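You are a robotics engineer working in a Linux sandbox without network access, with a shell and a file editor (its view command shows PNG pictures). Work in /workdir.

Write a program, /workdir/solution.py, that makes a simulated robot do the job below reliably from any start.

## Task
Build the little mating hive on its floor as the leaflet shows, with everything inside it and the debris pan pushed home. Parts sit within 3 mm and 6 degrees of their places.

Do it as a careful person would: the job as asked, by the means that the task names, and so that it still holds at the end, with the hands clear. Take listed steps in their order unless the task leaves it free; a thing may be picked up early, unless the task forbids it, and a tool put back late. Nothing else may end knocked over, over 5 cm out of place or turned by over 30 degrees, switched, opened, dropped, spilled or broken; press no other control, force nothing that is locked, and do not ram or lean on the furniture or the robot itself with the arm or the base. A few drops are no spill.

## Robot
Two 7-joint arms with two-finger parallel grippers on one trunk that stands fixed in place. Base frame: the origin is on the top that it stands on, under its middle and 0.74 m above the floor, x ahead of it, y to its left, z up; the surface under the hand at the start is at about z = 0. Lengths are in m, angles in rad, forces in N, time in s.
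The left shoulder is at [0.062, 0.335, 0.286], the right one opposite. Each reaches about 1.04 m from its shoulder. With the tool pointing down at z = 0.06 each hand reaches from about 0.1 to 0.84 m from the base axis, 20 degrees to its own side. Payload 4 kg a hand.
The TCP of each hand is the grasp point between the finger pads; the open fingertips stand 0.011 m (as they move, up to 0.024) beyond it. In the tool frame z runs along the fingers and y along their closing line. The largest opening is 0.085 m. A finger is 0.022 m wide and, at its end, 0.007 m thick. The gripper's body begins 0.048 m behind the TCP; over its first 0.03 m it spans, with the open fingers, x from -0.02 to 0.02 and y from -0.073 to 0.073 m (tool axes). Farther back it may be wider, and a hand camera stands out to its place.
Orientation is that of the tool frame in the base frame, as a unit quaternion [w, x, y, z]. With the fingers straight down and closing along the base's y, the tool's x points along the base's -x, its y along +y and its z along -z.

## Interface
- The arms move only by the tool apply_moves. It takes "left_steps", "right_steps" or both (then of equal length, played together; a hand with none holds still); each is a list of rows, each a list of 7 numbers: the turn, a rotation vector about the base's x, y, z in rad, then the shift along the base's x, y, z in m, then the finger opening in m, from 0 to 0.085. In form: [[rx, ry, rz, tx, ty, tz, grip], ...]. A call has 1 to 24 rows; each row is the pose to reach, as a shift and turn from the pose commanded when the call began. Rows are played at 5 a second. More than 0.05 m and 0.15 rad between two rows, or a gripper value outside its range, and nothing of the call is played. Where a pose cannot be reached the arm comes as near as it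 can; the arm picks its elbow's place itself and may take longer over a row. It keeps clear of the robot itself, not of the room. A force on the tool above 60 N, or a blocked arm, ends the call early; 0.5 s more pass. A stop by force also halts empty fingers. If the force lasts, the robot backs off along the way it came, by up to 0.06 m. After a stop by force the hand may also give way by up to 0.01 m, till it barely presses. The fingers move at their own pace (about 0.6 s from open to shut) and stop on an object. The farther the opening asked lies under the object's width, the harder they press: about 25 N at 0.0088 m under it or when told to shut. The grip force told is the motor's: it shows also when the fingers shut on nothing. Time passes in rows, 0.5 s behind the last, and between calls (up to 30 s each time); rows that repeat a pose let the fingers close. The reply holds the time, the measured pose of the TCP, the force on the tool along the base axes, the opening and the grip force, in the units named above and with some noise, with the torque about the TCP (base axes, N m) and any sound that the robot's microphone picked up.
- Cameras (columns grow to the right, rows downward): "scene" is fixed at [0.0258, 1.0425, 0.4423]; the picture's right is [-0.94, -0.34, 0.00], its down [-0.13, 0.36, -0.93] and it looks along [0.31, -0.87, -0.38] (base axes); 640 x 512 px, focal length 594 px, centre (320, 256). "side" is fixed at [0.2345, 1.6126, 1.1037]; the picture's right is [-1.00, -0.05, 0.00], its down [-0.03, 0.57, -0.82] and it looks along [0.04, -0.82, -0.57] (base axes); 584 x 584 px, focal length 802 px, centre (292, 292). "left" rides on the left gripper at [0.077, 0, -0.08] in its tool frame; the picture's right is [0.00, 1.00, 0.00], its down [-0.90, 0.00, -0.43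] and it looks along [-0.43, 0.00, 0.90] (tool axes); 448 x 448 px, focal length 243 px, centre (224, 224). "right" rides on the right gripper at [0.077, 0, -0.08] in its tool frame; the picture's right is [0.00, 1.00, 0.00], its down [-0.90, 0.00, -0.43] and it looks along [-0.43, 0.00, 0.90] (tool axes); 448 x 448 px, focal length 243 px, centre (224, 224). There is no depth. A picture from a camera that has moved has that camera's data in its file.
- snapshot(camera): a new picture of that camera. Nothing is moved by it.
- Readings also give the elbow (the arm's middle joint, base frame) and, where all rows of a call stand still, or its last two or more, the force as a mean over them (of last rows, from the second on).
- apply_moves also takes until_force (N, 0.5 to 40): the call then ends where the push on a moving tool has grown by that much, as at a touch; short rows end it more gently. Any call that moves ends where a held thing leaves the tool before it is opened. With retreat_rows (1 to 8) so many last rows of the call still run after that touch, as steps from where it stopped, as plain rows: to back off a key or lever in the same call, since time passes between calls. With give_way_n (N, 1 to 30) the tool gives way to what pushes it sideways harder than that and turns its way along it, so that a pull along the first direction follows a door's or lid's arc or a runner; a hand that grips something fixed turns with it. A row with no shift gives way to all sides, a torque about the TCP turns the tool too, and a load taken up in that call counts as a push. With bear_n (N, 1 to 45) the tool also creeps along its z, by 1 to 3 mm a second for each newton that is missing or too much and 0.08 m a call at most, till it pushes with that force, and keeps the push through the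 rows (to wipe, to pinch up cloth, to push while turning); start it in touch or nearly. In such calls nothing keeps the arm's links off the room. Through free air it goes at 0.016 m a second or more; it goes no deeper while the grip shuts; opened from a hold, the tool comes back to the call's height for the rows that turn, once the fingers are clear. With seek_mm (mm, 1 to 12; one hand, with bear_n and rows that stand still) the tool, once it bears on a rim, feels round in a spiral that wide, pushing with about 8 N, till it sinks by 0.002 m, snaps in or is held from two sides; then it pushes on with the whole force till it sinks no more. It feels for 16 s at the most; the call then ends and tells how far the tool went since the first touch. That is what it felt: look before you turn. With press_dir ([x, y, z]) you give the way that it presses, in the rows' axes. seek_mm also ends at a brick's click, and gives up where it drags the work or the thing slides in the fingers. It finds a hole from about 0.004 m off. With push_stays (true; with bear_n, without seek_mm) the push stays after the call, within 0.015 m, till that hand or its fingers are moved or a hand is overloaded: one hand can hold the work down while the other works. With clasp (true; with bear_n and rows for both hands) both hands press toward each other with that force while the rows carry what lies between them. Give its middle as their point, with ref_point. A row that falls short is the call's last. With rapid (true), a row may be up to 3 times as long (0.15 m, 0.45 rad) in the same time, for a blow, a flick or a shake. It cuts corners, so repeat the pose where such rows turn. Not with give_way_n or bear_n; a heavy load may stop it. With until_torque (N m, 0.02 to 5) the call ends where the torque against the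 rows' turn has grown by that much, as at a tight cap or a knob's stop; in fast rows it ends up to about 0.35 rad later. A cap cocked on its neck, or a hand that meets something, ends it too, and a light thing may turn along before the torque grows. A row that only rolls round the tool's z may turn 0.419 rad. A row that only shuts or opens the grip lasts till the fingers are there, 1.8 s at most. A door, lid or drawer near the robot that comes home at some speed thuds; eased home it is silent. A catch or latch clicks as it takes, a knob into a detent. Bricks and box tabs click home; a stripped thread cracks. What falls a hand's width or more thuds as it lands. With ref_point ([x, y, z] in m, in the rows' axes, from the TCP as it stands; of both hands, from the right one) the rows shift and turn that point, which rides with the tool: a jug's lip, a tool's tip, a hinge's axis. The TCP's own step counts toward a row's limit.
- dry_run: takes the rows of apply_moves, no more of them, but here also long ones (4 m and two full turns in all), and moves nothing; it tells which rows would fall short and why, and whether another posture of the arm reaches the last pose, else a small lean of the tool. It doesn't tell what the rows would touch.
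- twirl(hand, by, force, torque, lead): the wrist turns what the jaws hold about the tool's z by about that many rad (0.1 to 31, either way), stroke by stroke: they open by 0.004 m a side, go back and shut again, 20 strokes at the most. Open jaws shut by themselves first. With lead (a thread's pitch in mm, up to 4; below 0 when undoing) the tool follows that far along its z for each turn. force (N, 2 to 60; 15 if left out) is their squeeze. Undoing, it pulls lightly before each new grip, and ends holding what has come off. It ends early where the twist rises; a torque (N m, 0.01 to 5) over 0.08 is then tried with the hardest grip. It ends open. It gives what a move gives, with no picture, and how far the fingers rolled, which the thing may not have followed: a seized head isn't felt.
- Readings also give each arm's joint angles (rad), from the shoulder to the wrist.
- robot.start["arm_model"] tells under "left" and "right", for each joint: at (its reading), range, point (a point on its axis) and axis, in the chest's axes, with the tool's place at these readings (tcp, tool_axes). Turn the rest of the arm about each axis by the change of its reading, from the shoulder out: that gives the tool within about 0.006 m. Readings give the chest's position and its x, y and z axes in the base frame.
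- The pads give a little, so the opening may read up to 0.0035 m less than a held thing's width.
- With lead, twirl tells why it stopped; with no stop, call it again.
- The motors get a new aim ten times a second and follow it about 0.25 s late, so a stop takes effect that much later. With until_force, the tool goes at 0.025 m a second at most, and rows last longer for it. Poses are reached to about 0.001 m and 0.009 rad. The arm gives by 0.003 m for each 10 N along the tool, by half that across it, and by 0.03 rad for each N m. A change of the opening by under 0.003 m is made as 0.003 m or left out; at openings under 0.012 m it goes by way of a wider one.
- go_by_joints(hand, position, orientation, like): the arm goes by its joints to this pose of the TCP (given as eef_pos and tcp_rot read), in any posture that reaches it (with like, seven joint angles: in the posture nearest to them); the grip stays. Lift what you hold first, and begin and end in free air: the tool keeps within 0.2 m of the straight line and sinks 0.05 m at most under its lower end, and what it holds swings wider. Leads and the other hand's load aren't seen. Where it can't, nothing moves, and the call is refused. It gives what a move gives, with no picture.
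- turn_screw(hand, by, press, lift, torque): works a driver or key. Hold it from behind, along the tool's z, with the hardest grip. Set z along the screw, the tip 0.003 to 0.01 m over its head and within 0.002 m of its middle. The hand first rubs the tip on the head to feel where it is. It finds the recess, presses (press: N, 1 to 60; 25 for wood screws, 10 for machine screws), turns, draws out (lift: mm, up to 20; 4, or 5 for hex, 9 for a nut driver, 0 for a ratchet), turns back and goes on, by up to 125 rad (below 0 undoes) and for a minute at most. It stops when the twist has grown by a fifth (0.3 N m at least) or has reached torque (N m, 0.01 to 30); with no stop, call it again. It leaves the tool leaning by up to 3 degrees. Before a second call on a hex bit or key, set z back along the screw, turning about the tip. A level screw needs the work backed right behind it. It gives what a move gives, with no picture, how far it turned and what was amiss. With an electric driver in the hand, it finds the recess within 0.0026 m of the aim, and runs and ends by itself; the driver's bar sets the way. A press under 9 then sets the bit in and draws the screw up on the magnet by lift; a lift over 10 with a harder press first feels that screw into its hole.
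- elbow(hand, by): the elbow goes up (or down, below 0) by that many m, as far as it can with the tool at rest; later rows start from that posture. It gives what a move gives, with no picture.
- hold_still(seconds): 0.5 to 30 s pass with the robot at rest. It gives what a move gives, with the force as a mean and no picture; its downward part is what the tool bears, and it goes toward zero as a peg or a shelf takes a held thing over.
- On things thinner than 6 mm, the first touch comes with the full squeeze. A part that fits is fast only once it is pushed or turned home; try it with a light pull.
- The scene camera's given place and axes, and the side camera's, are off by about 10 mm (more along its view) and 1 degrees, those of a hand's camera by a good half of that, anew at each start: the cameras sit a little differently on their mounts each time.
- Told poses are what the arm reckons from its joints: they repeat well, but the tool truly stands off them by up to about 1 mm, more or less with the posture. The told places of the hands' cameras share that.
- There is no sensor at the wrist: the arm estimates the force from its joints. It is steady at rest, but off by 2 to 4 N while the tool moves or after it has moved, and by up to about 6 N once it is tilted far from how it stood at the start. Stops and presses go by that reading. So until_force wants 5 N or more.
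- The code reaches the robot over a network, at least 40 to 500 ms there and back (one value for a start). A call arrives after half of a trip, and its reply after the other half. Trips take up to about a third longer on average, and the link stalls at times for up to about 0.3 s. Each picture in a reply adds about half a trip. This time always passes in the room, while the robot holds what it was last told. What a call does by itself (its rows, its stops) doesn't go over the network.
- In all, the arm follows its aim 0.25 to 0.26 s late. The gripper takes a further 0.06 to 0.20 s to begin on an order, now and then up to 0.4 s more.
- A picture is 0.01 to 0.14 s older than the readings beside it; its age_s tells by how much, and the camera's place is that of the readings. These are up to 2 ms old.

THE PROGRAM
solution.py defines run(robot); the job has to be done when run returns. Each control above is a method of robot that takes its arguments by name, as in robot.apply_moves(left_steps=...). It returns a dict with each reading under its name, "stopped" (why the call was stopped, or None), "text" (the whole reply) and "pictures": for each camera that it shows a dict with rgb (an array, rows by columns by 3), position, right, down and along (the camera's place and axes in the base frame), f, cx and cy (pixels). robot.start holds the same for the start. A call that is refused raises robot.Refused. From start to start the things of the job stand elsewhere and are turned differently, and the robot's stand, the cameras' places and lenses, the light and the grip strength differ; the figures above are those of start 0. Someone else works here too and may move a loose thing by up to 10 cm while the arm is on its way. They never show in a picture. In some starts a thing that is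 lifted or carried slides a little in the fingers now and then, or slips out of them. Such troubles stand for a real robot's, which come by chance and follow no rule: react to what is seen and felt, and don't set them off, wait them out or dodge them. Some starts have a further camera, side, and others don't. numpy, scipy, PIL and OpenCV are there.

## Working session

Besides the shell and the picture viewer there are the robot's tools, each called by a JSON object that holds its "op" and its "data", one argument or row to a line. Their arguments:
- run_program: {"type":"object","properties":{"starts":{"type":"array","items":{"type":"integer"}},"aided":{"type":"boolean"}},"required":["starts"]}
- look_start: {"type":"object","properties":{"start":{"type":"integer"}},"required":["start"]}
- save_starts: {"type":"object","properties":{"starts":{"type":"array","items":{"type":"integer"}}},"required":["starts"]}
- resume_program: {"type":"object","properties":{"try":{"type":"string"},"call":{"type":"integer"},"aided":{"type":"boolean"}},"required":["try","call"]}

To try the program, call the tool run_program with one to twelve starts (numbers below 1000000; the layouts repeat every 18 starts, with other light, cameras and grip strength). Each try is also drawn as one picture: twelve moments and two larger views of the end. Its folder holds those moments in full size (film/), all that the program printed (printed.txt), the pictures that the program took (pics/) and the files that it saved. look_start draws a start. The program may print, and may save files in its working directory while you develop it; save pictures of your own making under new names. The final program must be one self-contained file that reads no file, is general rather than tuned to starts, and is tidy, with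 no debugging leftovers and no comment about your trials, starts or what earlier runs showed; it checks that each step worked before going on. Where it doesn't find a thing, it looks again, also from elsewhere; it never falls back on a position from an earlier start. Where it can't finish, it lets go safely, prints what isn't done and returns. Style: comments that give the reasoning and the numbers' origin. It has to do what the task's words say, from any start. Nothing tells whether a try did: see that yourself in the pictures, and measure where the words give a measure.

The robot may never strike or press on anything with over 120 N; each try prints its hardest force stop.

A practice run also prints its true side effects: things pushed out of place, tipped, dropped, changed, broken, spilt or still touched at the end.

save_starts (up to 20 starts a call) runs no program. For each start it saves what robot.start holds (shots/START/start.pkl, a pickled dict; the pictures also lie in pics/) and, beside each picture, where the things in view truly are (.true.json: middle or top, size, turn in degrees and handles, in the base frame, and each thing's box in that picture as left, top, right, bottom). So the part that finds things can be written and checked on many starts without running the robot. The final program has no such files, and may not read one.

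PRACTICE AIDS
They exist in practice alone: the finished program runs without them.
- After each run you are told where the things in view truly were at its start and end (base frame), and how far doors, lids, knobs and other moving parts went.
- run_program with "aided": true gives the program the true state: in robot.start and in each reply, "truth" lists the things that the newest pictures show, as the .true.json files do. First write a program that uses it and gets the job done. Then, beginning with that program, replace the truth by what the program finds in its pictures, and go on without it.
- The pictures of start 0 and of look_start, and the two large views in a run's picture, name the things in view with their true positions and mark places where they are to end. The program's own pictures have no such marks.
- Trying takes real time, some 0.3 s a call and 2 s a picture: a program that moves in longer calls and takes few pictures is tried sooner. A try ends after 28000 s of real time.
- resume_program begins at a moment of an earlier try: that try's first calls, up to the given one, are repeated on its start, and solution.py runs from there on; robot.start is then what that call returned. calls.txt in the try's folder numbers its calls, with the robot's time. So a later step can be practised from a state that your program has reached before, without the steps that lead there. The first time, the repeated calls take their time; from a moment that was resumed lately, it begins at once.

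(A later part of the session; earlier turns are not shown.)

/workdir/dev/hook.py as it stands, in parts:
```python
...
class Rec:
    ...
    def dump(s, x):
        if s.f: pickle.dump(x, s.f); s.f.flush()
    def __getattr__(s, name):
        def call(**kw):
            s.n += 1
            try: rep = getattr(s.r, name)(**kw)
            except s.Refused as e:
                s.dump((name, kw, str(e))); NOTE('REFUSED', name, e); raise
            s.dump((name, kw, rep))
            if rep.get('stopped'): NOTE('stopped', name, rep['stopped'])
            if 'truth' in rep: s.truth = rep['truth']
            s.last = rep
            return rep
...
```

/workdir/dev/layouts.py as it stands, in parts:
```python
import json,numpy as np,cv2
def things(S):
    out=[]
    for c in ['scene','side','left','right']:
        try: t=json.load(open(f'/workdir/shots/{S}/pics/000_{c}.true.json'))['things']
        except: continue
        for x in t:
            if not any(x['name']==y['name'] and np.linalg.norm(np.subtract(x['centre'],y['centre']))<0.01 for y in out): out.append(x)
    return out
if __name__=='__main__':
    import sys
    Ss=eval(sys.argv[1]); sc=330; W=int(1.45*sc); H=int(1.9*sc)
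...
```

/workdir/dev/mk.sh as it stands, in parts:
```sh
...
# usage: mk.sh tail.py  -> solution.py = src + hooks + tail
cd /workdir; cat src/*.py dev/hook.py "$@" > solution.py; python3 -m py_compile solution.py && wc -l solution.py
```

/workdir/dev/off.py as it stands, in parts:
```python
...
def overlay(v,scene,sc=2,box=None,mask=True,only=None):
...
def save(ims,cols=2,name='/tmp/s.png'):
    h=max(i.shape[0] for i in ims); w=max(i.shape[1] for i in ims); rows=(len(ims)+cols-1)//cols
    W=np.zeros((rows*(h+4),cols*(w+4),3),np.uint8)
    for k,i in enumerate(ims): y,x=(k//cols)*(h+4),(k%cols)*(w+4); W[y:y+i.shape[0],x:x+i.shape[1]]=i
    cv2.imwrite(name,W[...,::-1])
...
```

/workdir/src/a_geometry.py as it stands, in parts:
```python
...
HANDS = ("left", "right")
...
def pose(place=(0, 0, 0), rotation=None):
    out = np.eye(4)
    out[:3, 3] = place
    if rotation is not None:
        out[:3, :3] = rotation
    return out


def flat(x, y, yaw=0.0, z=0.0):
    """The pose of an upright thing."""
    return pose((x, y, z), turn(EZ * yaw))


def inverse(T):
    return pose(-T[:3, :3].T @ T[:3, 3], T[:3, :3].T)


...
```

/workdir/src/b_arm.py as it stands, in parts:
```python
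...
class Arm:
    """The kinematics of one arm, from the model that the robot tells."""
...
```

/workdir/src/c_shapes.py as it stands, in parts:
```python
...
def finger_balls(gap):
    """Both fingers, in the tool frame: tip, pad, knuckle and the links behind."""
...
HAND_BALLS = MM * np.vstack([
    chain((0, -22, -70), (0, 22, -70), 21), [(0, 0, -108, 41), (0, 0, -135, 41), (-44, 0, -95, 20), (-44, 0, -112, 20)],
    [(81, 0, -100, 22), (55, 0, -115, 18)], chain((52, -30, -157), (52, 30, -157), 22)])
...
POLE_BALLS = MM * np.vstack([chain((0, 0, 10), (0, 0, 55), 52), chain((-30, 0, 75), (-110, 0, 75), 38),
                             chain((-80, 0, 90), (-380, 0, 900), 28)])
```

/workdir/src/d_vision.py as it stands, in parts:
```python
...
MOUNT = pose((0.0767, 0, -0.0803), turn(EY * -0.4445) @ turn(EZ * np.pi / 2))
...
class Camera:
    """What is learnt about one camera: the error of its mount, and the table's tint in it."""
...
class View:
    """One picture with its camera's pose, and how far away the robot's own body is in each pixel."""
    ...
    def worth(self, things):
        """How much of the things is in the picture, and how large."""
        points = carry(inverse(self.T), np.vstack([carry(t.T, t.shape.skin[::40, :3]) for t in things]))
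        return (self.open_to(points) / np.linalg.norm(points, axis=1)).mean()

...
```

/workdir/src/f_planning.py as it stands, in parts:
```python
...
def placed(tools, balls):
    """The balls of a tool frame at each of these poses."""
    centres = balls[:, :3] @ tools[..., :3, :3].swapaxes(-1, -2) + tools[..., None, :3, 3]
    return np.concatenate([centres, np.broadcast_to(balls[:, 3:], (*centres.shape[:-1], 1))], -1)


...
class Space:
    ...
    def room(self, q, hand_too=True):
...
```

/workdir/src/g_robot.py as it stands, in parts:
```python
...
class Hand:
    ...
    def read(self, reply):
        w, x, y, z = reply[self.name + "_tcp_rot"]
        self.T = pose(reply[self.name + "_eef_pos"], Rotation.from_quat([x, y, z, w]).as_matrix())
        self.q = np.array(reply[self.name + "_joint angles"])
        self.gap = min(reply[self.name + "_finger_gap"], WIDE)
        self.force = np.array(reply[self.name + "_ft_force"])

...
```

```bash
cd /workdir; for s in 1 3 11; do echo == $s; cat runs/012_start$s/notes.txt | cut -c1-170; done
```

```text
== 1
[28] confirm room <579.5 130.6 1.4 yaw 0.90 tilt 0.36> 0.474 0.764 1618
[28] confirm room <125.5 91.8 -0.2 yaw -179.88 tilt 0.05> 0.294 0.302 1392
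[28] confirm room <805.0 -335.0 0.0 yaw -178.24 tilt 0.00> 0 0 0
[28] confirm room <793.4 129.4 0.2 yaw 0.71 tilt 0.12> 0.296 0.669 1362
[28] confirm room <582.6 129.2 2.1 yaw 0.57 tilt 0.64> 0.457 0.842 2044
[28] confirm floor <243.2 105.3 0.3 yaw 86.88 tilt 0.09> 0.745 0.937 20444
[28] confirm wall rack <242.5 389.4 -0.3 yaw -93.99 tilt 0.04> 0.771 0.605 9126
[28] confirm frame rack <231.7 -170.5 0.3 yaw -97.07 tilt 0.10> 0.779 0.707 8718
[28] confirm crown board <417.6 633.7 0.0 yaw 84.83 tilt 0.11> 0.89 0.628 2388
[28] confirm debris pan <461.5 320.1 -0.3 yaw -95.93 tilt 0.18> 0.773 0.951 5922
[28] confirm roof <527.0 -420.4 -0.1 yaw -107.35 tilt 0.22> 0.669 0.56 2688
[28] confirm feeder <401.5 -155.7 -0.1 yaw -4.14 tilt 0.05> 0.705 0.77 2782
[28] confirm candy <22.9 -138.0 0.0 yaw -34.17 tilt 0.01> 0.761 0.508 624
[28] confirm entrance block <205.6 581.0 -0.0 yaw 119.84 tilt 0.01> 0.804 0.872 360
[28] confirm entrance block <211.1 567.0 0.0 yaw 123.15 tilt 0.00> 0.457 0.464 368
[28] confirm entrance block <665.9 755.2 0.0 yaw 90.35 tilt 0.00> 0.331 0.0462 104
[28] confirm queen cell <396.2 428.4 -0.0 yaw -130.58 tilt 0.01> 0.806 0.946 1030
[28] confirm cell stand <183.2 526.4 -0.0 yaw -148.40 tilt 0.01> 0.781 0.341 914
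[28] confirm cell stand <648.1 744.8 0.0 yaw 71.05 tilt 0.00> 0.0894 0.741 294
[42] is room <582.6 129.2 2.1 yaw 0.57 tilt 0.64>
[42] is leaflet <582.5 129.2 10.1 yaw 1.24 tilt 60.21>
[42] is floor <242.6 106.4 0.4 yaw 86.95 tilt 0.10>
[42] is wall rack <241.6 390.4 -0.2 yaw -93.97 tilt 0.08>
[42] is entrance wall <175.6 395.0 7.7 yaw -93.82 tilt 0.14>
[42] is end wall <219.3 392.1 7.6 yaw -93.85 tilt 0.17>
[42] is side wall <263.6 388.9 7.8 yaw -93.95 tilt 0.16>
[42] is side wall <307.8 385.7 7.8 yaw -94.06 tilt 0.07>
[42] is frame rack <232.8 -171.7 0.5 yaw -97.14 tilt 0.18>
[42] is frame <241.3 -103.1 8.6 yaw -97.17 tilt 0.32>
[42] is frame <235.8 -148.6 8.7 yaw -97.14 tilt 0.16>
[42] is frame <230.0 -194.5 8.7 yaw -97.11 tilt 0.22>
[42] is excluder <224.2 -240.6 8.6 yaw -97.18 tilt 0.25>
[42] is crown board <416.9 635.2 -0.1 yaw 84.86 tilt 0.15>
[42] is debris pan <461.3 321.4 -0.5 yaw -95.79 tilt 0.31>
[42] is roof <528.7 -422.6 -0.1 yaw -107.41 tilt 0.36>
[42] is feeder <402.9 -157.2 0.2 yaw -3.51 tilt 0.07>
[42] is candy <24.2 -138.5 -0.2 yaw -34.11 tilt 0.02>
[42] is entrance block <204.4 582.2 -0.0 yaw 119.97 tilt 0.01>
[42] is queen cell <395.1 429.7 -0.1 yaw -130.58 tilt 0.01>
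[42] is cell stand <183.2 526.4 -0.0 yaw -148.40 tilt 0.01>
[42] left [ 1.8334 -2.6251  1.7701 -4.0756 -0.4007 -0.4476]
[42] right [ 8.506  -1.2062  9.5996 -2.5413  0.2995 -6.7956]
[42] CHECKPOINT survey cpu 31 wall 129
== 3
[28] confirm room <438.4 246.6 0.6 yaw 89.98 tilt 0.05> 0.394 0.76 1894
[28] confirm room <489.8 434.6 -0.3 yaw -55.08 tilt 0.06> 0.0961 0.69 2666
[28] confirm floor <484.5 -171.7 -0.1 yaw -99.38 tilt 0.10> 0.624 0.946 22322
[28] confirm wall rack <179.0 -157.4 -0.3 yaw -11.30 tilt 0.08> 0.688 0.649 8976
[28] confirm frame rack <721.0 -164.6 0.3 yaw -6.27 tilt 0.18> 0.633 0.956 4222
[28] confirm crown board <162.1 81.4 0.4 yaw 108.48 tilt 0.13> 0.796 0.982 6318
[28] confirm debris pan <789.9 553.1 0.0 yaw -99.30 tilt 0.02> 0.125 0.821 1310
[28] confirm roof <906.6 -12.0 0.1 yaw -88.19 tilt 0.12> 0.608 0.814 1176
[28] confirm room <430.6 241.7 1.5 yaw 90.70 tilt 0.30> 0.512 0.762 2054
[28] confirm room <550.5 243.6 0.9 yaw 90.75 tilt 0.16> 0.39 0.809 2270
[28] confirm room <625.4 245.6 0.5 yaw 90.29 tilt 0.16> 0.294 0.726 2344
[28] confirm room <447.2 578.6 0.4 yaw -178.68 tilt 0.11> 0.106 0.632 2908
[28] confirm debris pan <412.9 113.1 -0.6 yaw -84.99 tilt 0.04> 0.713 0.981 5810
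[28] confirm debris pan <-117.3 19.5 0.0 yaw -18.24 tilt 0.00> 0.158 0.189 790
[28] confirm debris pan <-9.5 -231.8 -0.0 yaw 155.35 tilt 0.00> 0.107 0.203 2494
[28] confirm debris pan <7.6 -236.2 0.0 yaw 170.21 tilt 0.01> 0.112 0.194 2848
[28] confirm feeder <717.4 69.5 0.1 yaw 79.96 tilt 0.03> 0.729 0.959 1082
[28] confirm candy <607.7 46.9 0.0 yaw -93.27 tilt 0.02> 0.76 0.919 648
[28] confirm entrance block <29.8 -238.0 -0.0 yaw 0.80 tilt 0.02> 0.704 0.867 510
[28] confirm entrance block <42.1 -237.1 -0.0 yaw 1.30 tilt 0.00> 0.561 0.436 496
[28] confirm entrance block <-127.7 -53.1 0.0 yaw -111.11 tilt 0.00> 0.256 0.327 160
[28] confirm queen cell <-122.2 -55.3 -0.0 yaw 43.45 tilt 0.00> 0.733 0.885 184
[28] confirm cell stand <23.8 -166.3 0.0 yaw -59.01 tilt 0.01> 0.643 0.37 1462
[43] is floor <483.7 -172.8 0.3 yaw -99.45 tilt 0.06>
[43] is wall rack <178.2 -158.1 -0.2 yaw -11.39 tilt 0.07>
[43] is entrance wall <165.0 -223.2 7.5 yaw -11.12 tilt 0.15>
[43] is end wall <174.0 -179.7 7.6 yaw -11.20 tilt 0.11>
[43] is side wall <182.4 -136.3 7.8 yaw -11.40 tilt 0.05>
[43] is side wall <191.4 -93.3 8.2 yaw -11.50 tilt 0.14>
[43] is frame rack <721.5 -165.5 0.5 yaw -6.28 tilt 0.37>
[43] is frame <653.3 -157.9 8.4 yaw -6.25 tilt 0.52>
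[43] is frame <698.8 -162.9 8.6 yaw -6.29 tilt 0.52>
[43] is frame <744.2 -168.0 8.5 yaw -6.31 tilt 0.45>
[43] is excluder <790.1 -173.2 8.7 yaw -5.96 tilt 0.42>
[43] is crown board <162.1 82.4 0.8 yaw 108.40 tilt 0.25>
[43] is roof <907.7 -12.0 -0.1 yaw -88.40 tilt 0.24>
[43] is room <430.6 241.7 1.5 yaw 90.70 tilt 0.30>
[43] is leaflet <430.6 241.6 9.5 yaw 90.89 tilt 59.98>
[43] is debris pan <413.8 114.1 -1.5 yaw -85.19 tilt 0.05>
[43] is feeder <717.4 70.5 0.7 yaw 80.59 tilt 0.11>
[43] is candy <607.9 46.6 -0.4 yaw -93.43 tilt 0.06>
[43] is entrance block <28.6 -238.4 -0.1 yaw 0.83 tilt 0.03>
[43] is queen cell <-124.0 -55.3 -0.0 yaw 43.45 tilt 0.00>
[43] is cell stand <23.8 -166.3 0.0 yaw -59.01 tilt 0.01>
[43] left [-6.4605 -4.2469 -8.8368  1.0929 -2.614   7.964 ]
[43] right [ 2.1732  0.459   0.5425  1.2008  3.4018 -6.0778]
[43] CHECKPOINT survey cpu 43 wall 159
== 11
[28] confirm room <518.7 -192.4 0.7 yaw -89.28 tilt 0.21> 0.292 0.758 2012
[28] confirm floor <439.6 301.6 -0.5 yaw 99.56 tilt 0.13> 0.616 0.92 20870
[28] confirm wall rack <712.4 177.2 -0.4 yaw 155.69 tilt 0.04> 0.71 0.522 3668
[28] confirm frame rack <242.4 188.2 0.4 yaw -172.84 tilt 0.30> 0.733 0.938 8636
[28] confirm crown board <977.1 9.3 -0.1 yaw 134.63 tilt 0.03> 0.465 0.858 1402
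[28] confirm debris pan <995.8 -462.2 -0.0 yaw -138.87 tilt 0.00> 0.155 0.846 822
[28] confirm roof <202.1 -40.1 0.6 yaw 98.41 tilt 0.36> 0.796 0.954 4030
[28] confirm room <537.4 -194.7 0.0 yaw -89.83 tilt 0.07> 0.379 0.829 2312
[28] confirm room <729.4 -186.7 0.6 yaw -89.21 tilt 0.20> 0.284 0.758 2290
[28] confirm room <539.3 -304.7 0.2 yaw -88.39 tilt 0.14> 0.257 0.792 2094
[28] confirm room <449.1 -602.0 -0.0 yaw 175.09 tilt 0.01> 0.0334 0.664 1318
[28] confirm debris pan <667.9 -76.0 0.1 yaw 168.24 tilt 0.13> 0.778 0.926 2804
[28] confirm debris pan <118.0 -456.9 -0.0 yaw -133.96 tilt 0.00> 0.0853 0.676 3258
[28] confirm debris pan <884.1 -324.1 -0.0 yaw -134.27 tilt 0.01> 0.152 0.539 988
[28] confirm debris pan <1010.5 262.6 0.0 yaw -150.52 tilt 0.00> 0.114 0.0447 678
[28] confirm feeder <43.0 178.9 0.0 yaw -141.14 tilt 0.02> 0.704 0.973 2342
[28] confirm candy <-3.0 -114.7 0.0 yaw 28.76 tilt 0.04> 0.781 0.893 634
[28] confirm entrance block <1012.4 286.7 -0.0 yaw -110.00 tilt 0.00> 0.251 0.391 76
[28] confirm entrance block <958.9 324.6 -0.0 yaw 102.43 tilt 0.00> 0.416 0.275 96
[28] confirm entrance block <1043.9 290.1 -0.0 yaw 65.75 tilt 0.00> 0.593 0.885 76
[28] confirm entrance block <1138.2 111.9 -0.0 yaw 2.31 tilt 0.00> 0.257 0.0494 70
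[28] confirm entrance block <1035.5 273.8 6.0 yaw -140.37 tilt 90.00> 0.318 0.475 88
[28] confirm entrance block <1000.1 349.5 6.0 yaw 117.02 tilt 90.00> 0.341 0.568 74
[28] confirm entrance block <978.1 323.6 6.0 yaw 160.22 tilt 90.00> 0.383 0.258 68
[28] confirm entrance block <978.8 276.9 25.0 yaw -117.67 tilt 90.00> 0.153 0.212 106
[28] confirm entrance block <922.8 315.3 25.0 yaw 107.67 tilt 90.00> 0.314 0.233 106
[28] confirm entrance block <982.9 294.0 25.0 yaw 57.90 tilt 90.00> 0.254 0.503 106
[28] confirm queen cell <967.6 326.5 -0.0 yaw 155.17 tilt 0.00> 0.622 0.885 172
[28] confirm queen cell <985.6 287.7 -0.0 yaw -130.35 tilt 0.00> 0.203 0.694 172
[28] confirm queen cell <1165.4 268.3 3.1 yaw -179.66 tilt 76.00> 0.147 0.046 74
[28] confirm queen cell <1166.3 136.7 3.1 yaw -179.88 tilt 76.00> 0.125 0.0539 86
[28] confirm queen cell <1165.8 283.9 3.1 yaw -179.70 tilt 76.00> 0.147 0.0417 74
[28] confirm queen cell <1166.3 173.7 3.1 yaw 179.71 tilt 76.00> 0.146 0.048 74
[28] confirm cell stand <902.6 -331.8 -0.0 yaw -156.33 tilt 0.00> 0.333 0.547 296
[28] confirm cell stand <1127.2 101.0 -0.0 yaw 146.84 tilt 0.00> 0.235 0.344 154
[28] confirm cell stand <922.9 -335.9 -0.0 yaw -146.91 tilt 0.00> 0.409 0.688 296
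[28] confirm cell stand <-140.2 -65.5 0.0 yaw -71.05 tilt 0.00> 0.133 0.526 318
[29] stopped go_by_joints stopped (right hand): the arm was blocked (upper arm on something outside); the commanded pose is now the measured one
[30] stopped go_by_joints stopped (right hand): the arm was blocked (upper arm on something outside); the commanded pose is now the measured one
[31] stopped go_by_joints stopped (right hand): the arm was blocked (hand on something outside); the commanded pose is now the measured one
[32] stopped go_by_joints stopped (right hand): the arm was blocked (hand on something outside); the commanded pose is now the measured one
[32] confirm room <537.4 -194.7 0.0 yaw -89.83 tilt 0.07> 0.379 0.841 2312
[32] confirm room <729.0 -186.6 0.7 yaw -89.20 tilt 0.21> 0.291 0.773 2234
[32] confirm room <539.3 -304.7 0.2 yaw -88.39 tilt 0.14> 0.257 0.804 2094
[32] confirm room <449.1 -602.0 -0.0 yaw 175.09 tilt 0.01> 0.0334 0.677 1318
[36] confirm room <522.2 -192.2 -0.8 yaw -89.83 tilt 0.15> 0.396 0.805 2250
[36] confirm room <729.0 -186.6 0.7 yaw -89.20 tilt 0.21> 0.291 0.773 2234
[36] confirm room <539.3 -304.7 0.2 yaw -88.39 tilt 0.14> 0.257 0.804 2094
[36] confirm room <449.1 -602.0 -0.0 yaw 175.09 tilt 0.01> 0.0334 0.677 1318
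[37] stopped go_by_joints stopped (right hand): the force on the tool passed its limit at 65 N (the readings are from after the stop); the commanded pose is now the measu
[38] stopped go_by_joints stopped (right hand): the force on the tool passed its limit at 63 N (the readings are from after the stop); the commanded pose is now the measu
[39] stopped go_by_joints stopped (right hand): the force on the tool passed its limit at 64 N (the readings are from after the stop); the commanded pose is now the measu
[40] stopped go_by_joints stopped (right hand): the force on the tool passed its limit at 68 N (the readings are from after the stop); the commanded pose is now the measu
[40] confirm room <522.2 -192.2 -0.8 yaw -89.83 tilt 0.15> 0.396 0.805 2250
[40] confirm room <729.0 -186.6 0.7 yaw -89.20 tilt 0.21> 0.291 0.773 2234
[40] confirm room <539.3 -304.7 0.2 yaw -88.39 tilt 0.14> 0.257 0.804 2094
[40] confirm room <449.1 -602.0 -0.0 yaw 175.09 tilt 0.01> 0.0334 0.677 1318
[41] stopped go_by_joints stopped (right hand): the arm was blocked (hand on something outside); the commanded pose is now the measured one
[42] stopped go_by_joints stopped (right hand): the arm was blocked; the commanded pose is now the measured one
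[43] stopped go_by_joints stopped (right hand): the arm was blocked (forearm on something outside); the commanded pose is now the measured one
[44] stopped go_by_joints stopped (right hand): the arm was blocked; the commanded pose is now the measured one
[44] confirm room <522.2 -192.2 -0.8 yaw -89.83 tilt 0.15> 0.396 0.805 2250
[44] confirm room <729.0 -186.6 0.7 yaw -89.20 tilt 0.21> 0.291 0.773 2234
[44] confirm room <539.3 -304.7 0.2 yaw -88.39 tilt 0.14> 0.257 0.804 2094
[44] confirm room <449.1 -602.0 -0.0 yaw 175.09 tilt 0.01> 0.0334 0.677 1318
[45] stopped go_by_joints stopped (right hand): the arm was blocked (upper arm on something outside); the commanded pose is now the measured one
[48] confirm room <537.4 -194.7 0.0 yaw -89.83 tilt 0.07> 0.379 0.841 2312
[48] confirm room <729.0 -186.6 0.7 yaw -89.20 tilt 0.21> 0.291 0.773 2234
[48] confirm room <538.8 -318.2 -0.4 yaw -87.76 tilt 0.37> 0.264 0.783 2032
[48] confirm room <448.8 -569.2 -0.0 yaw 176.28 tilt 0.01> 0.0486 0.686 1290
[51] confirm room <537.4 -194.7 0.0 yaw -89.83 tilt 0.07> 0.379 0.841 2312
[51] confirm room <729.0 -186.6 0.7 yaw -89.20 tilt 0.21> 0.291 0.773 2234
[51] confirm room <538.8 -318.2 -0.4 yaw -87.76 tilt 0.37> 0.264 0.783 2032
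[51] confirm room <448.8 -569.2 -0.0 yaw 176.28 tilt 0.01> 0.0486 0.686 1290
[55] confirm room <537.4 -194.7 0.0 yaw -89.83 tilt 0.07> 0.379 0.841 2312
[55] confirm room <729.0 -186.6 0.7 yaw -89.20 tilt 0.21> 0.291 0.773 2234
[55] confirm room <538.8 -318.2 -0.4 yaw -87.76 tilt 0.37> 0.264 0.783 2032
[57] stopped go_by_joints stopped (right hand): the arm was blocked; the commanded pose is now the measured one
[58] stopped go_by_joints stopped (right hand): the arm was blocked (hand on something outside); the commanded pose is now the measured one
[59] stopped go_by_joints stopped (right hand): the force on the tool passed its limit at 63 N (the readings are from after the stop); the commanded pose is now the measu
[60] stopped go_by_joints stopped (right hand): the force on the tool passed its limit at 63 N (the readings are from after the stop); the commanded pose is now the measu
[60] confirm room <537.4 -194.7 0.0 yaw -89.83 tilt 0.07> 0.379 0.841 2312
[60] confirm room <729.0 -186.6 0.7 yaw -89.20 tilt 0.21> 0.291 0.773 2234
[60] confirm room <538.8 -318.2 -0.4 yaw -87.76 tilt 0.37> 0.264 0.783 2032
[63] confirm room <537.4 -194.7 0.0 yaw -89.83 tilt 0.07> 0.379 0.841 2312
[64] stopped go_by_joints stopped (right hand): the force on the tool passed its limit at 60 N (the readings are from after the stop); the commanded pose is now the measu
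[65] stopped go_by_joints stopped (right hand): the force on the tool passed its limit at 62 N (the readings are from after the stop); the commanded pose is now the measu
[66] stopped go_by_joints stopped (right hand): the force on the tool passed its limit at 64 N (the readings are from after the stop); the commanded pose is now the measu
[67] stopped go_by_joints stopped (right hand): the force on the tool passed its limit at 63 N (the readings are from after the stop); the commanded pose is now the measu
[67] confirm room <537.4 -194.7 0.0 yaw -89.83 tilt 0.07> 0.379 0.841 2312
[72] confirm room <522.2 -192.2 -0.8 yaw -89.83 tilt 0.15> 0.396 0.805 2250
[72] confirm room <539.3 -304.7 0.2 yaw -88.39 tilt 0.14> 0.257 0.804 2094
[77] Traceback (most recent call last):
  File "solution.py", line 1589, in run
    try: job.survey()
         ~~~~~~~~~~^^
  File "solution.py", line 1489, in survey
    self.search([world.room, *large, world.feeder, world.candy, world.block, world.cell], views, [world.stand])
    ~~~~~~~~~~~^^^^^^^^^^^^^^^^^^^^^^^^^^^^^^^^^^^^^^^^^^^^^^^^^^^^^^^^^^^^^^^^^^^^^^^^^^^^^^^^^^^^^^^^^^^^^^^^
  File "solution.py", line 1537, in search
    raise Trouble("not found: " + ", ".join(thing.name for thing in missing))
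<run_path>.Trouble: not found: room

[77] is floor <439.6 301.6 -0.5 yaw 99.56 tilt 0.13>
[77] is wall rack <712.4 177.2 -0.4 yaw 155.69 tilt 0.04>
[77] is entrance wall <739.8 237.4 7.7 yaw 156.09 tilt 0.06>
[77] is end wall <721.5 197.4 7.6 yaw 156.15 tilt 0.04>
[77] is side wall <703.3 156.9 7.4 yaw 155.52 tilt 0.04>
[77] is side wall <684.9 117.0 7.4 yaw 155.75 tilt 0.02>
[77] is frame rack <242.4 188.2 0.4 yaw -172.84 tilt 0.30>
[77] is frame <310.9 196.9 8.4 yaw -173.03 tilt 0.34>
[77] is frame <265.1 191.2 8.4 yaw -173.03 tilt 0.38>
[77] is frame <219.6 185.2 8.5 yaw -172.97 tilt 0.35>
[77] is excluder <173.9 179.5 8.8 yaw -172.86 tilt 0.31>
[77] is crown board <977.1 9.3 -0.1 yaw 134.63 tilt 0.03>
[77] is roof <202.1 -40.1 0.6 yaw 98.41 tilt 0.36>
[77] is debris pan <667.9 -76.0 0.1 yaw 168.24 tilt 0.13>
[77] is feeder <43.0 178.9 0.0 yaw -141.14 tilt 0.02>
[77] is candy <-3.0 -114.7 0.0 yaw 28.76 tilt 0.04>
[77] is entrance block <1043.9 290.1 -0.0 yaw 65.75 tilt 0.00>
[77] is queen cell <967.6 326.5 -0.0 yaw 155.17 tilt 0.00>
[77] is cell stand <922.9 -335.9 -0.0 yaw -146.91 tilt 0.00>
[77] left [  2.5086   9.9617 -13.5278  -3.7865  -4.0264  -5.7038]
[77] right [ 6.5297 -0.9796 -0.1439  2.0039 -2.6731  8.0234]
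[77] CHECKPOINT survey cpu 94 wall 283
```

View /workdir/runs/012_start11/film.png

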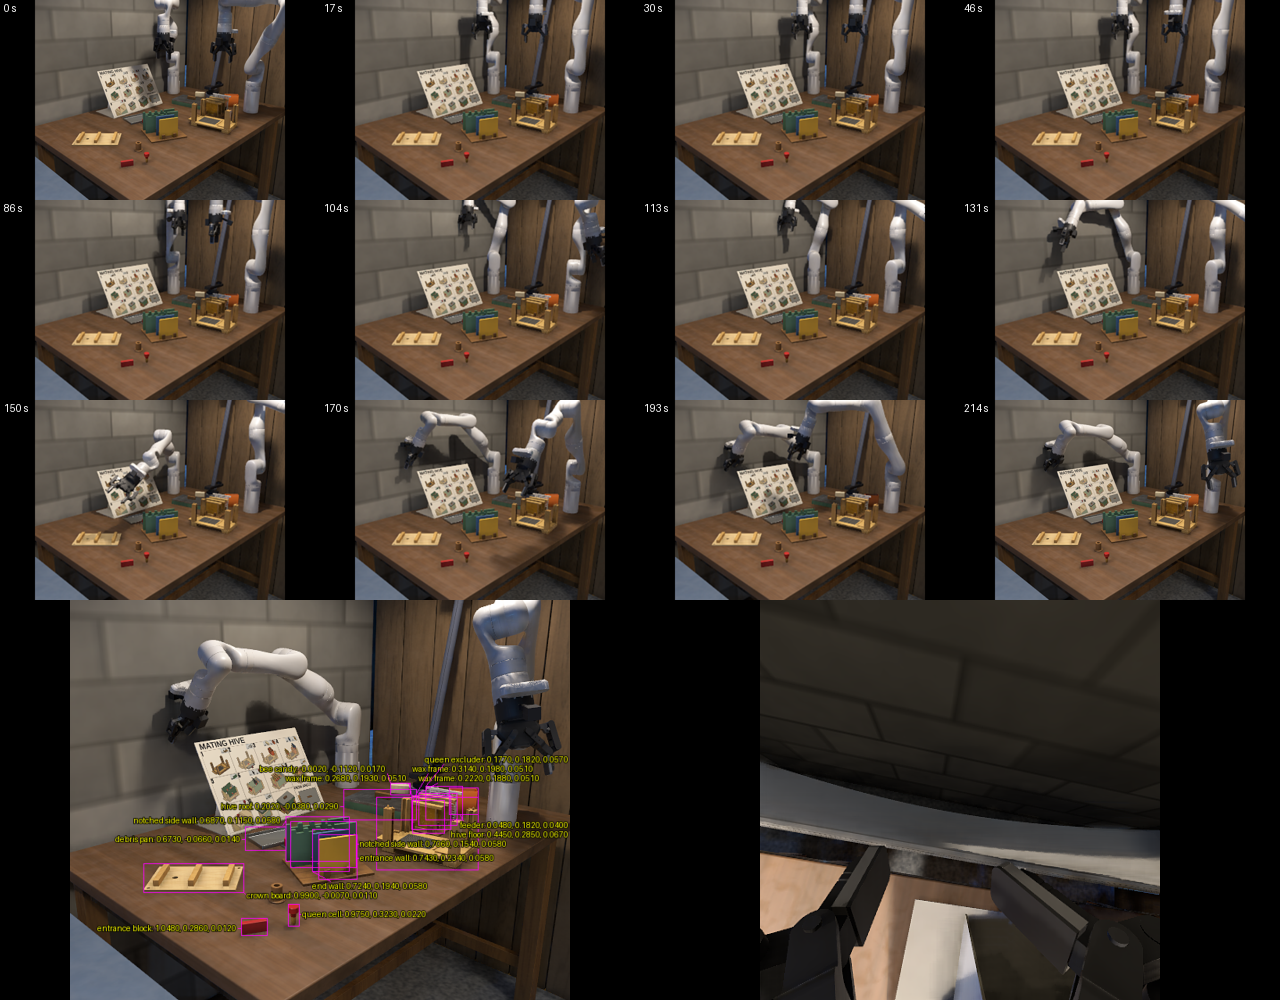

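```bash
cd /workdir; cat >> dev/off.py <<'EOF'
def records(run):
    f=open(f'/workdir/runs/{run}/rec.pkl','rb'); out=[]
    while True:
        try: out.append(pickle.load(f))
        except EOFError: return out
def rec_views(run,cams=None):
    R=records(run); st=R[0][2]; arms={h:Arm(st,h) for h in HANDS}; cams=cams or {h:Camera() for h in HANDS}; out=[]; last=st
    for n,(name,kw,rep) in enumerate(R):
        if name=='snapshot':
            h=kw['camera']
            balls=np.vstack([POLE_BALLS]+[arms[k].balls(np.array(last[k+'_joint angles']),min(.085,last[k+'_finger_gap']))[0] for k in HANDS])
            v=View(rep['pictures'][h],cams[h],balls); v.hand=h; v.n=n; v.truth=rep.get('truth'); out.append(v)
            w,x,y,z=last[h+'_tcp_rot']; v.tool=pose(last[h+'_eef_pos'],Rotation.from_quat([x,y,z,w]).as_matrix())
        elif isinstance(rep,dict): last=rep
    return out,cams
def load_ck(run,n=None):
    fs=sorted(glob.glob(f'/workdir/runs/{run}/ck_*.pkl'),key=lambda f:int(f.split('_')[-1][:-4]))
    f=fs[-1] if n is None else f'/workdir/runs/{run}/ck_{n}.pkl'
    class U(pickle.Unpickler):
        def persistent_load(s,k): return None if k=='robot' else globals()[k]
    return U(open(f,'rb')).load()
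EOF
cat > /tmp/t10.py <<'EOF'
exec(open('/workdir/dev/off.py').read())
ims=[]
for run,T in (('012_start11',flat(.5222,-.1922,np.radians(-89.8))),('012_start3',flat(.4306,.2417,np.radians(90.7))),('012_start1',flat(.5826,.1292,0.01))):
    job=load_ck(run); W=job.world; W.room.T=T
    vs,c=rec_views(run,{h.name:h.camera for h in job.rig.hands}); vs=sorted(vs[:8],key=lambda v:-v.worth([W.leaflet]))
    for v in vs[:3]: ims.append(overlay(v,W.scene+[W.leaflet,W.table],1,only=[W.leaflet,W.table]))
save(ims,3)
EOF
python3 /tmp/t10.py
```

```text
Traceback (most recent call last):
  File "/tmp/t10.py", line 5, in <module>
    vs,c=rec_views(run,{h.name:h.camera for h in job.rig.hands}); vs=sorted(vs[:8],key=lambda v:-v.worth([W.leaflet]))
         ~~~~~~~~~^^^^^^^^^^^^^^^^^^^^^^^^^^^^^^^^^^^^^^^^^^^^^^
  File "<string>", line 86, in rec_views
  File "<string>", line 81, in records
FileNotFoundError: [Errno 2] No such file or directory: '/workdir/runs/012_start11/rec.pkl'
```

View /tmp/s.png

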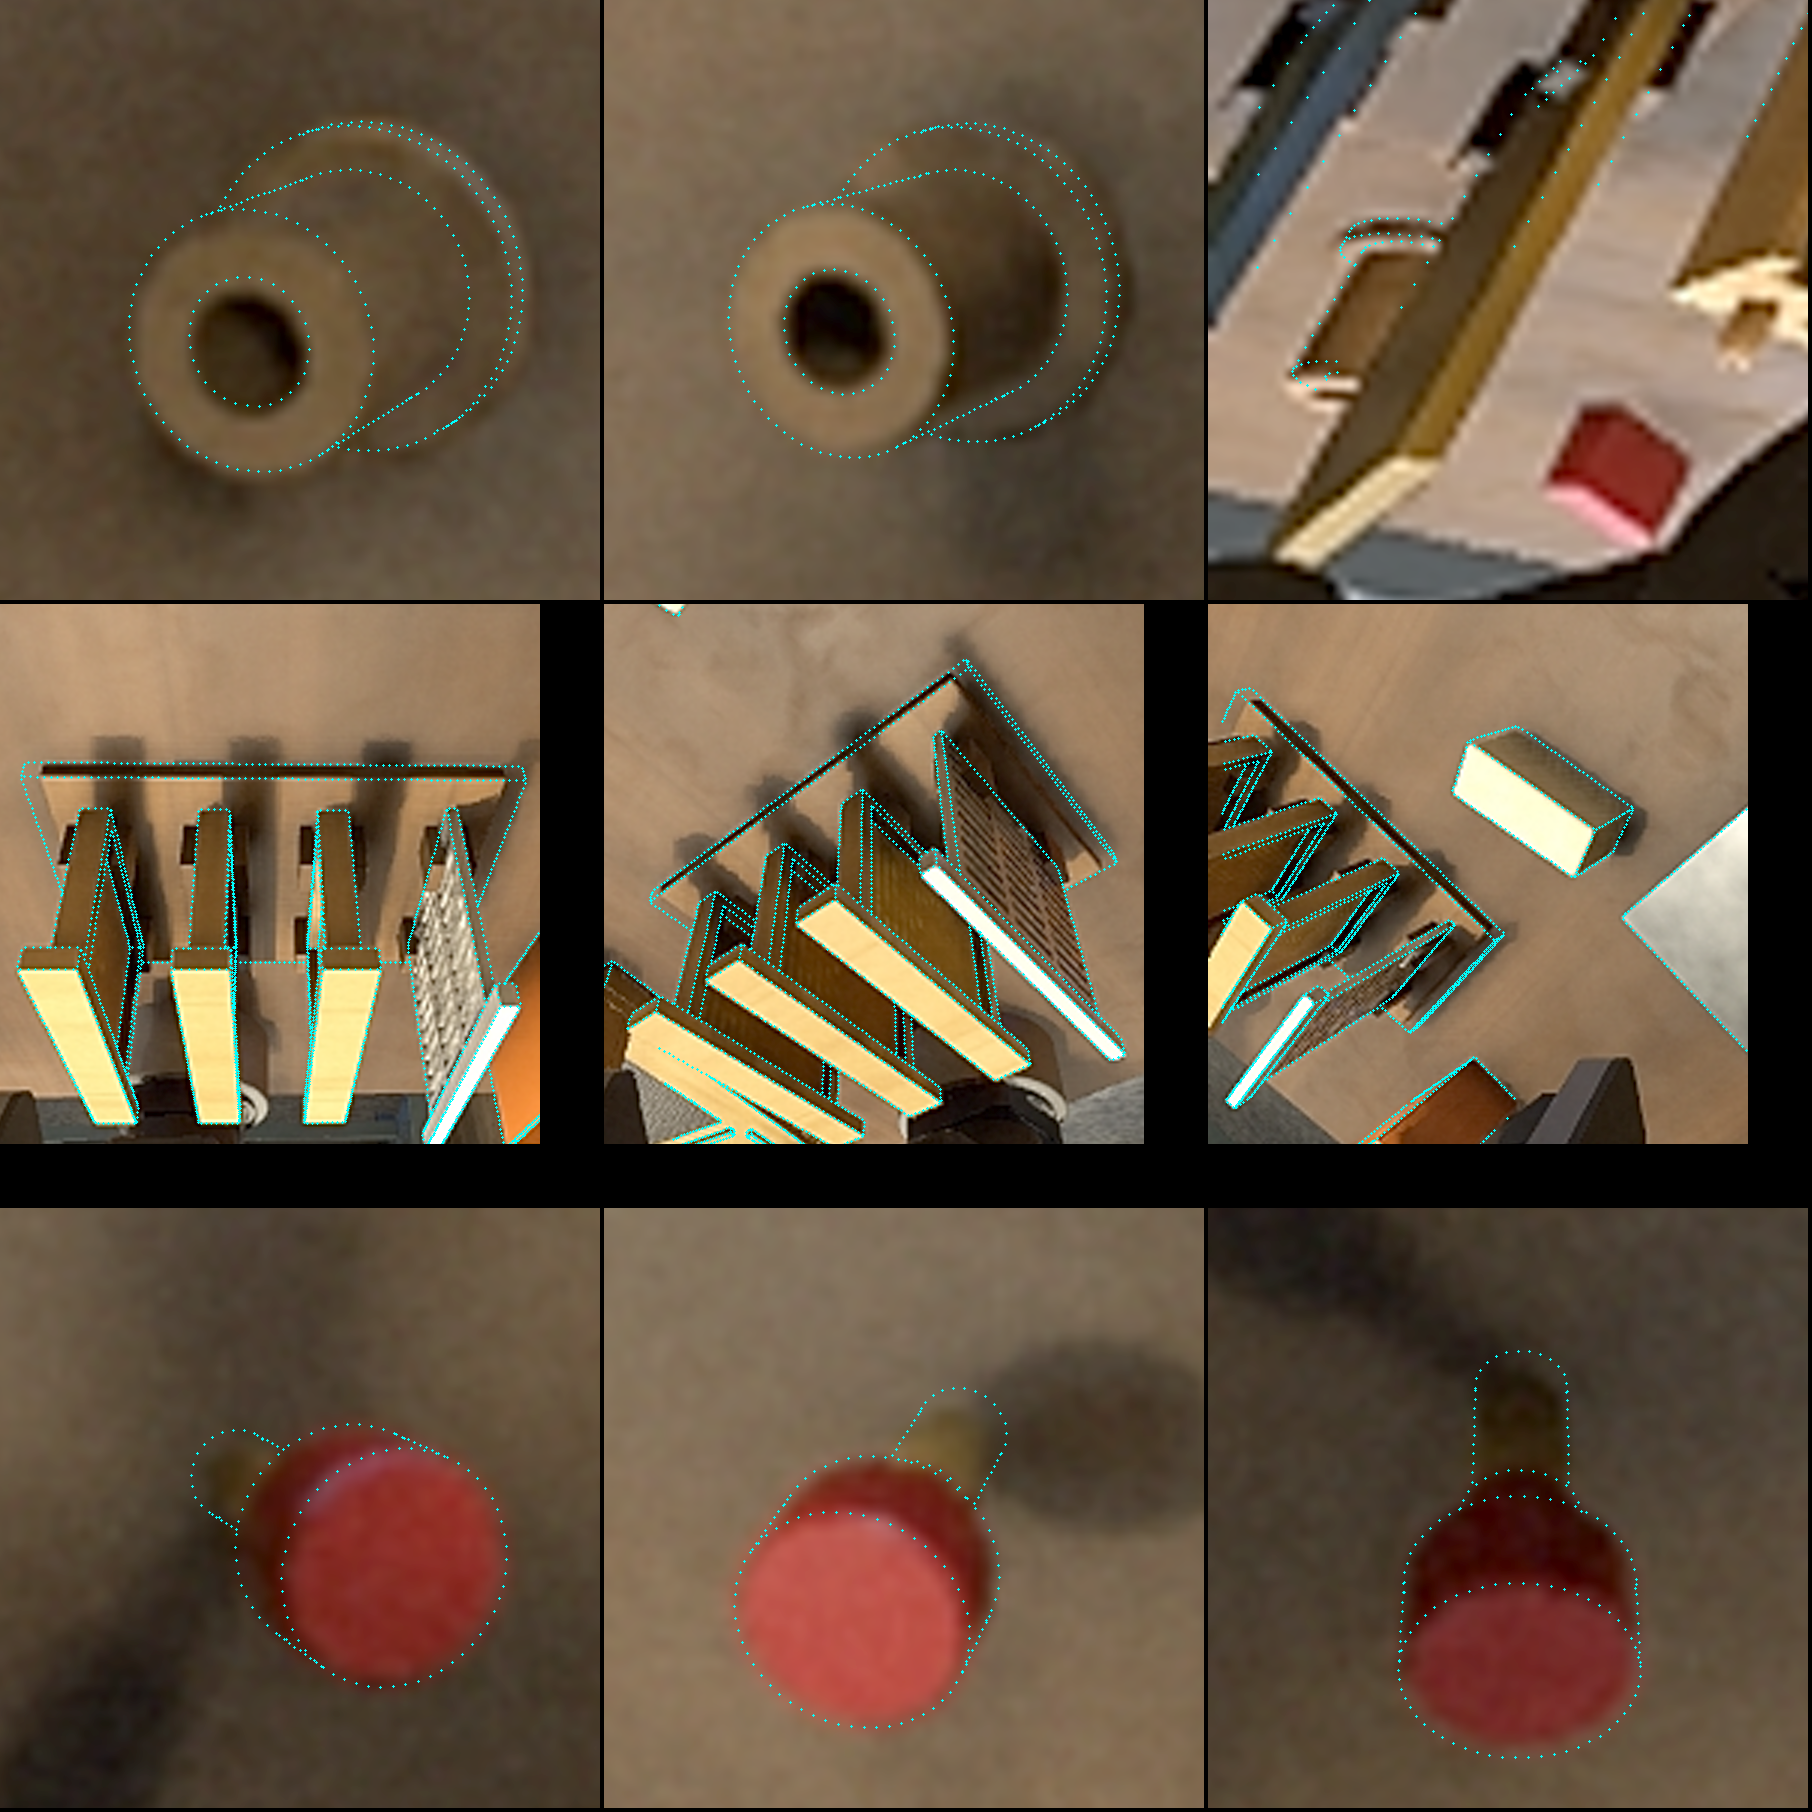

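```bash
cd /workdir; for s in 1 3 11; do ls -la runs/012_start$s; ls runs/012_start$s/pics | head -6; done; head -20 runs/012_start1/calls.txt | cut -c1-200; cat runs/012_start1/pics/*.json | head -40; df -h /workdir | tail -1
```

```text
total 1204
drwxr-xr-x  4 agent agent    4096 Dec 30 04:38 .
drwxr-xr-x 26 agent agent    4096 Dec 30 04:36 ..
-rw-r--r--  1 agent agent     884 Jan  1  1970 calls.txt
-rw-r--r--  1 agent agent   11342 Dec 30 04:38 ck_42.pkl
drwxr-xr-x  2 agent agent    4096 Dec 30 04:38 film
-rw-r--r--  1 agent agent 1109230 Jan  1  1970 film.png
-rw-r--r--  1 agent agent    2818 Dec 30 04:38 notes.txt
drwxr-xr-x  2 agent agent    4096 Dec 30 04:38 pics
-rw-r--r--  1 agent agent       0 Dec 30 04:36 printed.txt
-rw-r--r--  1 agent agent   84497 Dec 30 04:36 solution.py
000_left.json
000_left.png
000_right.json
000_right.png
000_scene.json
000_scene.png
total 1312
drwxr-xr-x  4 agent agent    4096 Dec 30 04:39 .
drwxr-xr-x 26 agent agent    4096 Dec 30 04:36 ..
-rw-r--r--  1 agent agent     913 Jan  1  1970 calls.txt
-rw-r--r--  1 agent agent   11342 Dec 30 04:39 ck_43.pkl
drwxr-xr-x  2 agent agent    4096 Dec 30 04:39 film
-rw-r--r--  1 agent agent 1216590 Jan  1  1970 film.png
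-rw-r--r--  1 agent agent    3126 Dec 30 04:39 notes.txt
drwxr-xr-x  2 agent agent    4096 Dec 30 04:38 pics
-rw-r--r--  1 agent agent       0 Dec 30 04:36 printed.txt
-rw-r--r--  1 agent agent   84497 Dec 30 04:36 solution.py
000_left.json
000_left.png
000_right.json
000_right.png
000_scene.json
000_scene.png
total 1284
drwxr-xr-x  4 agent agent    4096 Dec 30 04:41 .
drwxr-xr-x 26 agent agent    4096 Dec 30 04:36 ..
-rw-r--r--  1 agent agent    1710 Jan  1  1970 calls.txt
-rw-r--r--  1 agent agent   11177 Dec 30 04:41 ck_77.pkl
drwxr-xr-x  2 agent agent    4096 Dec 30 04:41 film
-rw-r--r--  1 agent agent 1179333 Jan  1  1970 film.png
-rw-r--r--  1 agent agent   10591 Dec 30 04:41 notes.txt
drwxr-xr-x  2 agent agent    4096 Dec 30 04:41 pics
-rw-r--r--  1 agent agent       7 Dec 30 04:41 printed.txt
-rw-r--r--  1 agent agent   84497 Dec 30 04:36 solution.py
000_left.json
000_left.png
000_right.json
000_right.png
000_scene.json
000_scene.png
1 1.2 s apply_moves
2 2.4 s apply_moves
3 4.0 s go_by_joints
4 8.7 s go_by_joints
5 9.6 s go_by_joints
6 10.7 s hold_still
7 10.8 s snapshot
8 16.2 s go_by_joints
9 17.3 s hold_still
10 17.4 s snapshot
11 22.8 s go_by_joints
12 23.9 s hold_still
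13 24.0 s snapshot
14 29.4 s go_by_joints
15 30.6 s hold_still
16 30.7 s snapshot
17 31.6 s go_by_joints
18 32.7 s hold_still
19 32.8 s snapshot
20 38.2 s go_by_joints
{"position": [0.3231, 0.2245, 0.39], "right": [0.0006, 1.0, 0.0001], "down": [0.9024, -0.0005, 0.4309], "along": [0.4309, -0.0001, -0.9024], "f": 242.6, "cx": 224.0, "cy": 224.0, "age_s": 0.044}{"position": [0.2956, -0.055, 0.4142], "right": [-0.0014, 1.0, -0.0026], "down": [0.9051, 0.0024, 0.4252], "along": [0.4252, -0.0018, -0.9051], "f": 242.6, "cx": 224.0, "cy": 224.0, "age_s": 0.02}{"position": [-0.8631, 2.1344, 0.5962], "right": [-0.8502, -0.5265, 0.0], "down": [-0.105, 0.1696, -0.9799], "along": [0.5159, -0.8331, -0.1995], "f": 703.4, "cx": 320.0, "cy": 256.0, "age_s": 0.085}{"position": [0.3415, 0.9372, 0.9557], "right": [-0.9976, 0.0697, 0.0], "down": [0.058, 0.8301, -0.5546], "along": [-0.0386, -0.5532, -0.8321], "f": 560.0, "cx": 292.0, "cy": 292.0, "age_s": 0.115}{"position": [0.2565, -0.1775, 0.5311], "right": [0.2929, 0.9561, 0.0003], "down": [0.863, -0.2645, 0.4305], "along": [0.4116, -0.1259, -0.9027], "f": 242.6, "cx": 224.0, "cy": 224.0, "age_s": 0.044}{"position": [0.3535, -0.1262, 0.5311], "right": [0.9552, -0.296, -0.0036], "down": [-0.2657, -0.8629, 0.43], "along": [-0.1304, -0.4098, -0.9029], "f": 242.6, "cx": 224.0, "cy": 224.0, "age_s": 0.024}{"position": [0.404, -0.2226, 0.5307], "right": [-0.2953, -0.9554, -0.0037], "down": [-0.863, 0.2651, 0.43], "along": [-0.4099, 0.1301, -0.9029], "f": 242.6, "cx": 224.0, "cy": 224.0, "age_s": 0.037}{"position": [0.3074, -0.2729, 0.5313], "right": [-0.9547, 0.2978, -0.0025], "down": [0.2677, 0.8617, 0.4312], "along": [0.1306, 0.411, -0.9023], "f": 242.6, "cx": 224.0, "cy": 224.0, "age_s": 0.038}{"position": [0.2556, 0.1777, 0.5299], "right": [-0.2891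, 0.9574, -0.0018], "down": [0.8624, 0.2612, 0.4338], "along": [0.4157, 0.1239, -0.901], "f": 242.6, "cx": 224.0, "cy": 224.0, "age_s": 0.029}{"position": [0.3514, 0.1259, 0.5301], "right": [-0.9571, -0.2896, -0.0019], "down": [-0.2623, 0.8642, 0.4293], "along": [-0.1227, 0.4114, -0.9032], "f": 242.6, "cx": 224.0, "cy": 224.0, "age_s": 0.029}{"position": [0.4025, 0.2221, 0.5305], "right": [0.2891, -0.9573, 0.0018], "down": [-0.8665, -0.2609, 0.4255], "along": [-0.4069, -0.1246, -0.9049], "f": 242.6, "cx": 224.0, "cy": 224.0, "age_s": 0.032}{"position": [0.3066, 0.2731, 0.5298], "right": [0.9576, 0.2882, 0.0043], "down": [0.2581, -0.8642, 0.4319], "along": [0.1282, -0.4125, -0.9019], "f": 242.6, "cx": 224.0, "cy": 224.0, "age_s": 0.042}{"position": [0.2469, 0.1362, 0.3189], "right": [1.0, -0.0044, -0.0026], "down": [-0.0031, -0.9307, 0.3657], "along": [-0.004, -0.3657, -0.9307], "f": 242.6, "cx": 224.0, "cy": 224.0, "age_s": 0.05}{"position": [0.3454, 0.0322, 0.2981], "right": [0.2, -0.9333, -0.2983], "down": [-0.8203, -0.326, 0.47], "along": [-0.5358, 0.1507, -0.8307], "f": 242.6, "cx": 224.0, "cy": 224.0, "age_s": 0.04}{"position": [0.2692, 0.1285, 0.3189], "right": [0.9612, 0.2485, -0.1204], "down": [0.2744, -0.9082, 0.3161], "along": [-0.0308, -0.3369, -0.941], "f": 242.6, "cx": 224.0, "cy": 224.0, "age_s": 0.051}{"position": [0.345, 0.0315, 0.2971], "right": [0.2009, -0.9337, -0.2965], "down": [-0.8166, -0.3268, 0.4758], "along": [-0.5411, 0.1467, -0.828], "f": 242.6, "cx": 224.0, "cy": 224.0, "age_s": 0.041}/dev/vda        252G  2.6G   79G   4% /
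```

```bash
cd /workdir; ls runs/012_start11/pics | tr '\n' ' '; ls -la runs/009_start18/*.pkl runs/011_start1/; python3 - <<'EOF'
p='dev/hook.py'; s=open(p).read()
s=s.replace("""            s.dump((name, kw, rep))
""","""            s.dump((name, kw, {**rep, 'pictures': {c: {k: v for k, v in p.items() if k != 'rgb'} for c, p in rep.get('pictures', {}).items()}}))
""")
open(p,'w').write(s)
p='dev/off.py'; s=open(p).read()
s=s.replace("""            v=View(rep['pictures'][h],cams[h],balls);""","""            pic=dict(rep['pictures'][h]); pic['rgb']=cv2.imread(files[len(out)])[...,::-1].copy()
            v=View(pic,cams[h],balls);""")
s=s.replace("""out=[]; last=st
""","""out=[]; last=st
    files=[f for f in sorted(glob.glob(f'/workdir/runs/{run}/pics/*.png')) if '/000_' not in f]
""")
s+='''
import json
def pic_views(run,cams):
    out=[]
    for f in sorted(glob.glob(f'/workdir/runs/{run}/pics/*.png')):
        if '/000_' in f: continue
        p=json.load(open(f[:-3]+'json')); p['rgb']=cv2.imread(f)[...,::-1].copy(); h=f[:-4].split('_')[-1]
        T=pose(p['position'],np.array([p['right'],p['down'],p['along']]).T)@inverse(MOUNT)
        v=View(p,cams[h],placed(T,np.vstack([HAND_BALLS,finger_balls(.085)]))); v.hand=h; out.append(v)
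    return out
'''
open(p,'w').write(s)
EOF
sed -i 's/vs,c=rec_views(run,/vs=pic_views(run,/' /tmp/t10.py; python3 /tmp/t10.py
```

```text
000_left.json 000_left.png 000_right.json 000_right.png 000_scene.json 000_scene.png 000_side.json 000_side.png 008_right.json 008_right.png 012_right.json 012_right.png 016_right.json 016_right.png 020_right.json 020_right.png 023_left.json 023_left.png 027_left.json 027_left.png 031_left.json 031_left.png 035_left.json 035_left.png 046_left.json 046_left.png 062_right.json 062_right.png 066_left.json 066_left.png 071_left.json 071_left.png 080_right.json 080_right.png 091_left.json 091_left.png 097_left.json 097_left.png -rw-r--r-- 1 agent agent 4835035 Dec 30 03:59 runs/009_start18/log.pkl
-rw-r--r-- 1 agent agent 3215459 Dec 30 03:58 runs/009_start18/start.pkl

runs/011_start1/:
total 988
drwxr-xr-x  4 agent agent   4096 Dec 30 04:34 .
drwxr-xr-x 26 agent agent   4096 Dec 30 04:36 ..
-rw-r--r--  1 agent agent     40 Jan  1  1970 calls.txt
-rw-r--r--  1 agent agent  86397 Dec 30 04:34 ck_2.pkl
drwxr-xr-x  2 agent agent   4096 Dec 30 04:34 film
-rw-r--r--  1 agent agent 804369 Jan  1  1970 film.png
-rw-r--r--  1 agent agent    635 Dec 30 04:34 notes.txt
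drwxr-xr-x  2 agent agent   4096 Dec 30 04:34 pics
-rw-r--r--  1 agent agent      7 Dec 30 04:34 printed.txt
-rw-r--r--  1 agent agent  84583 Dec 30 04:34 solution.py
```

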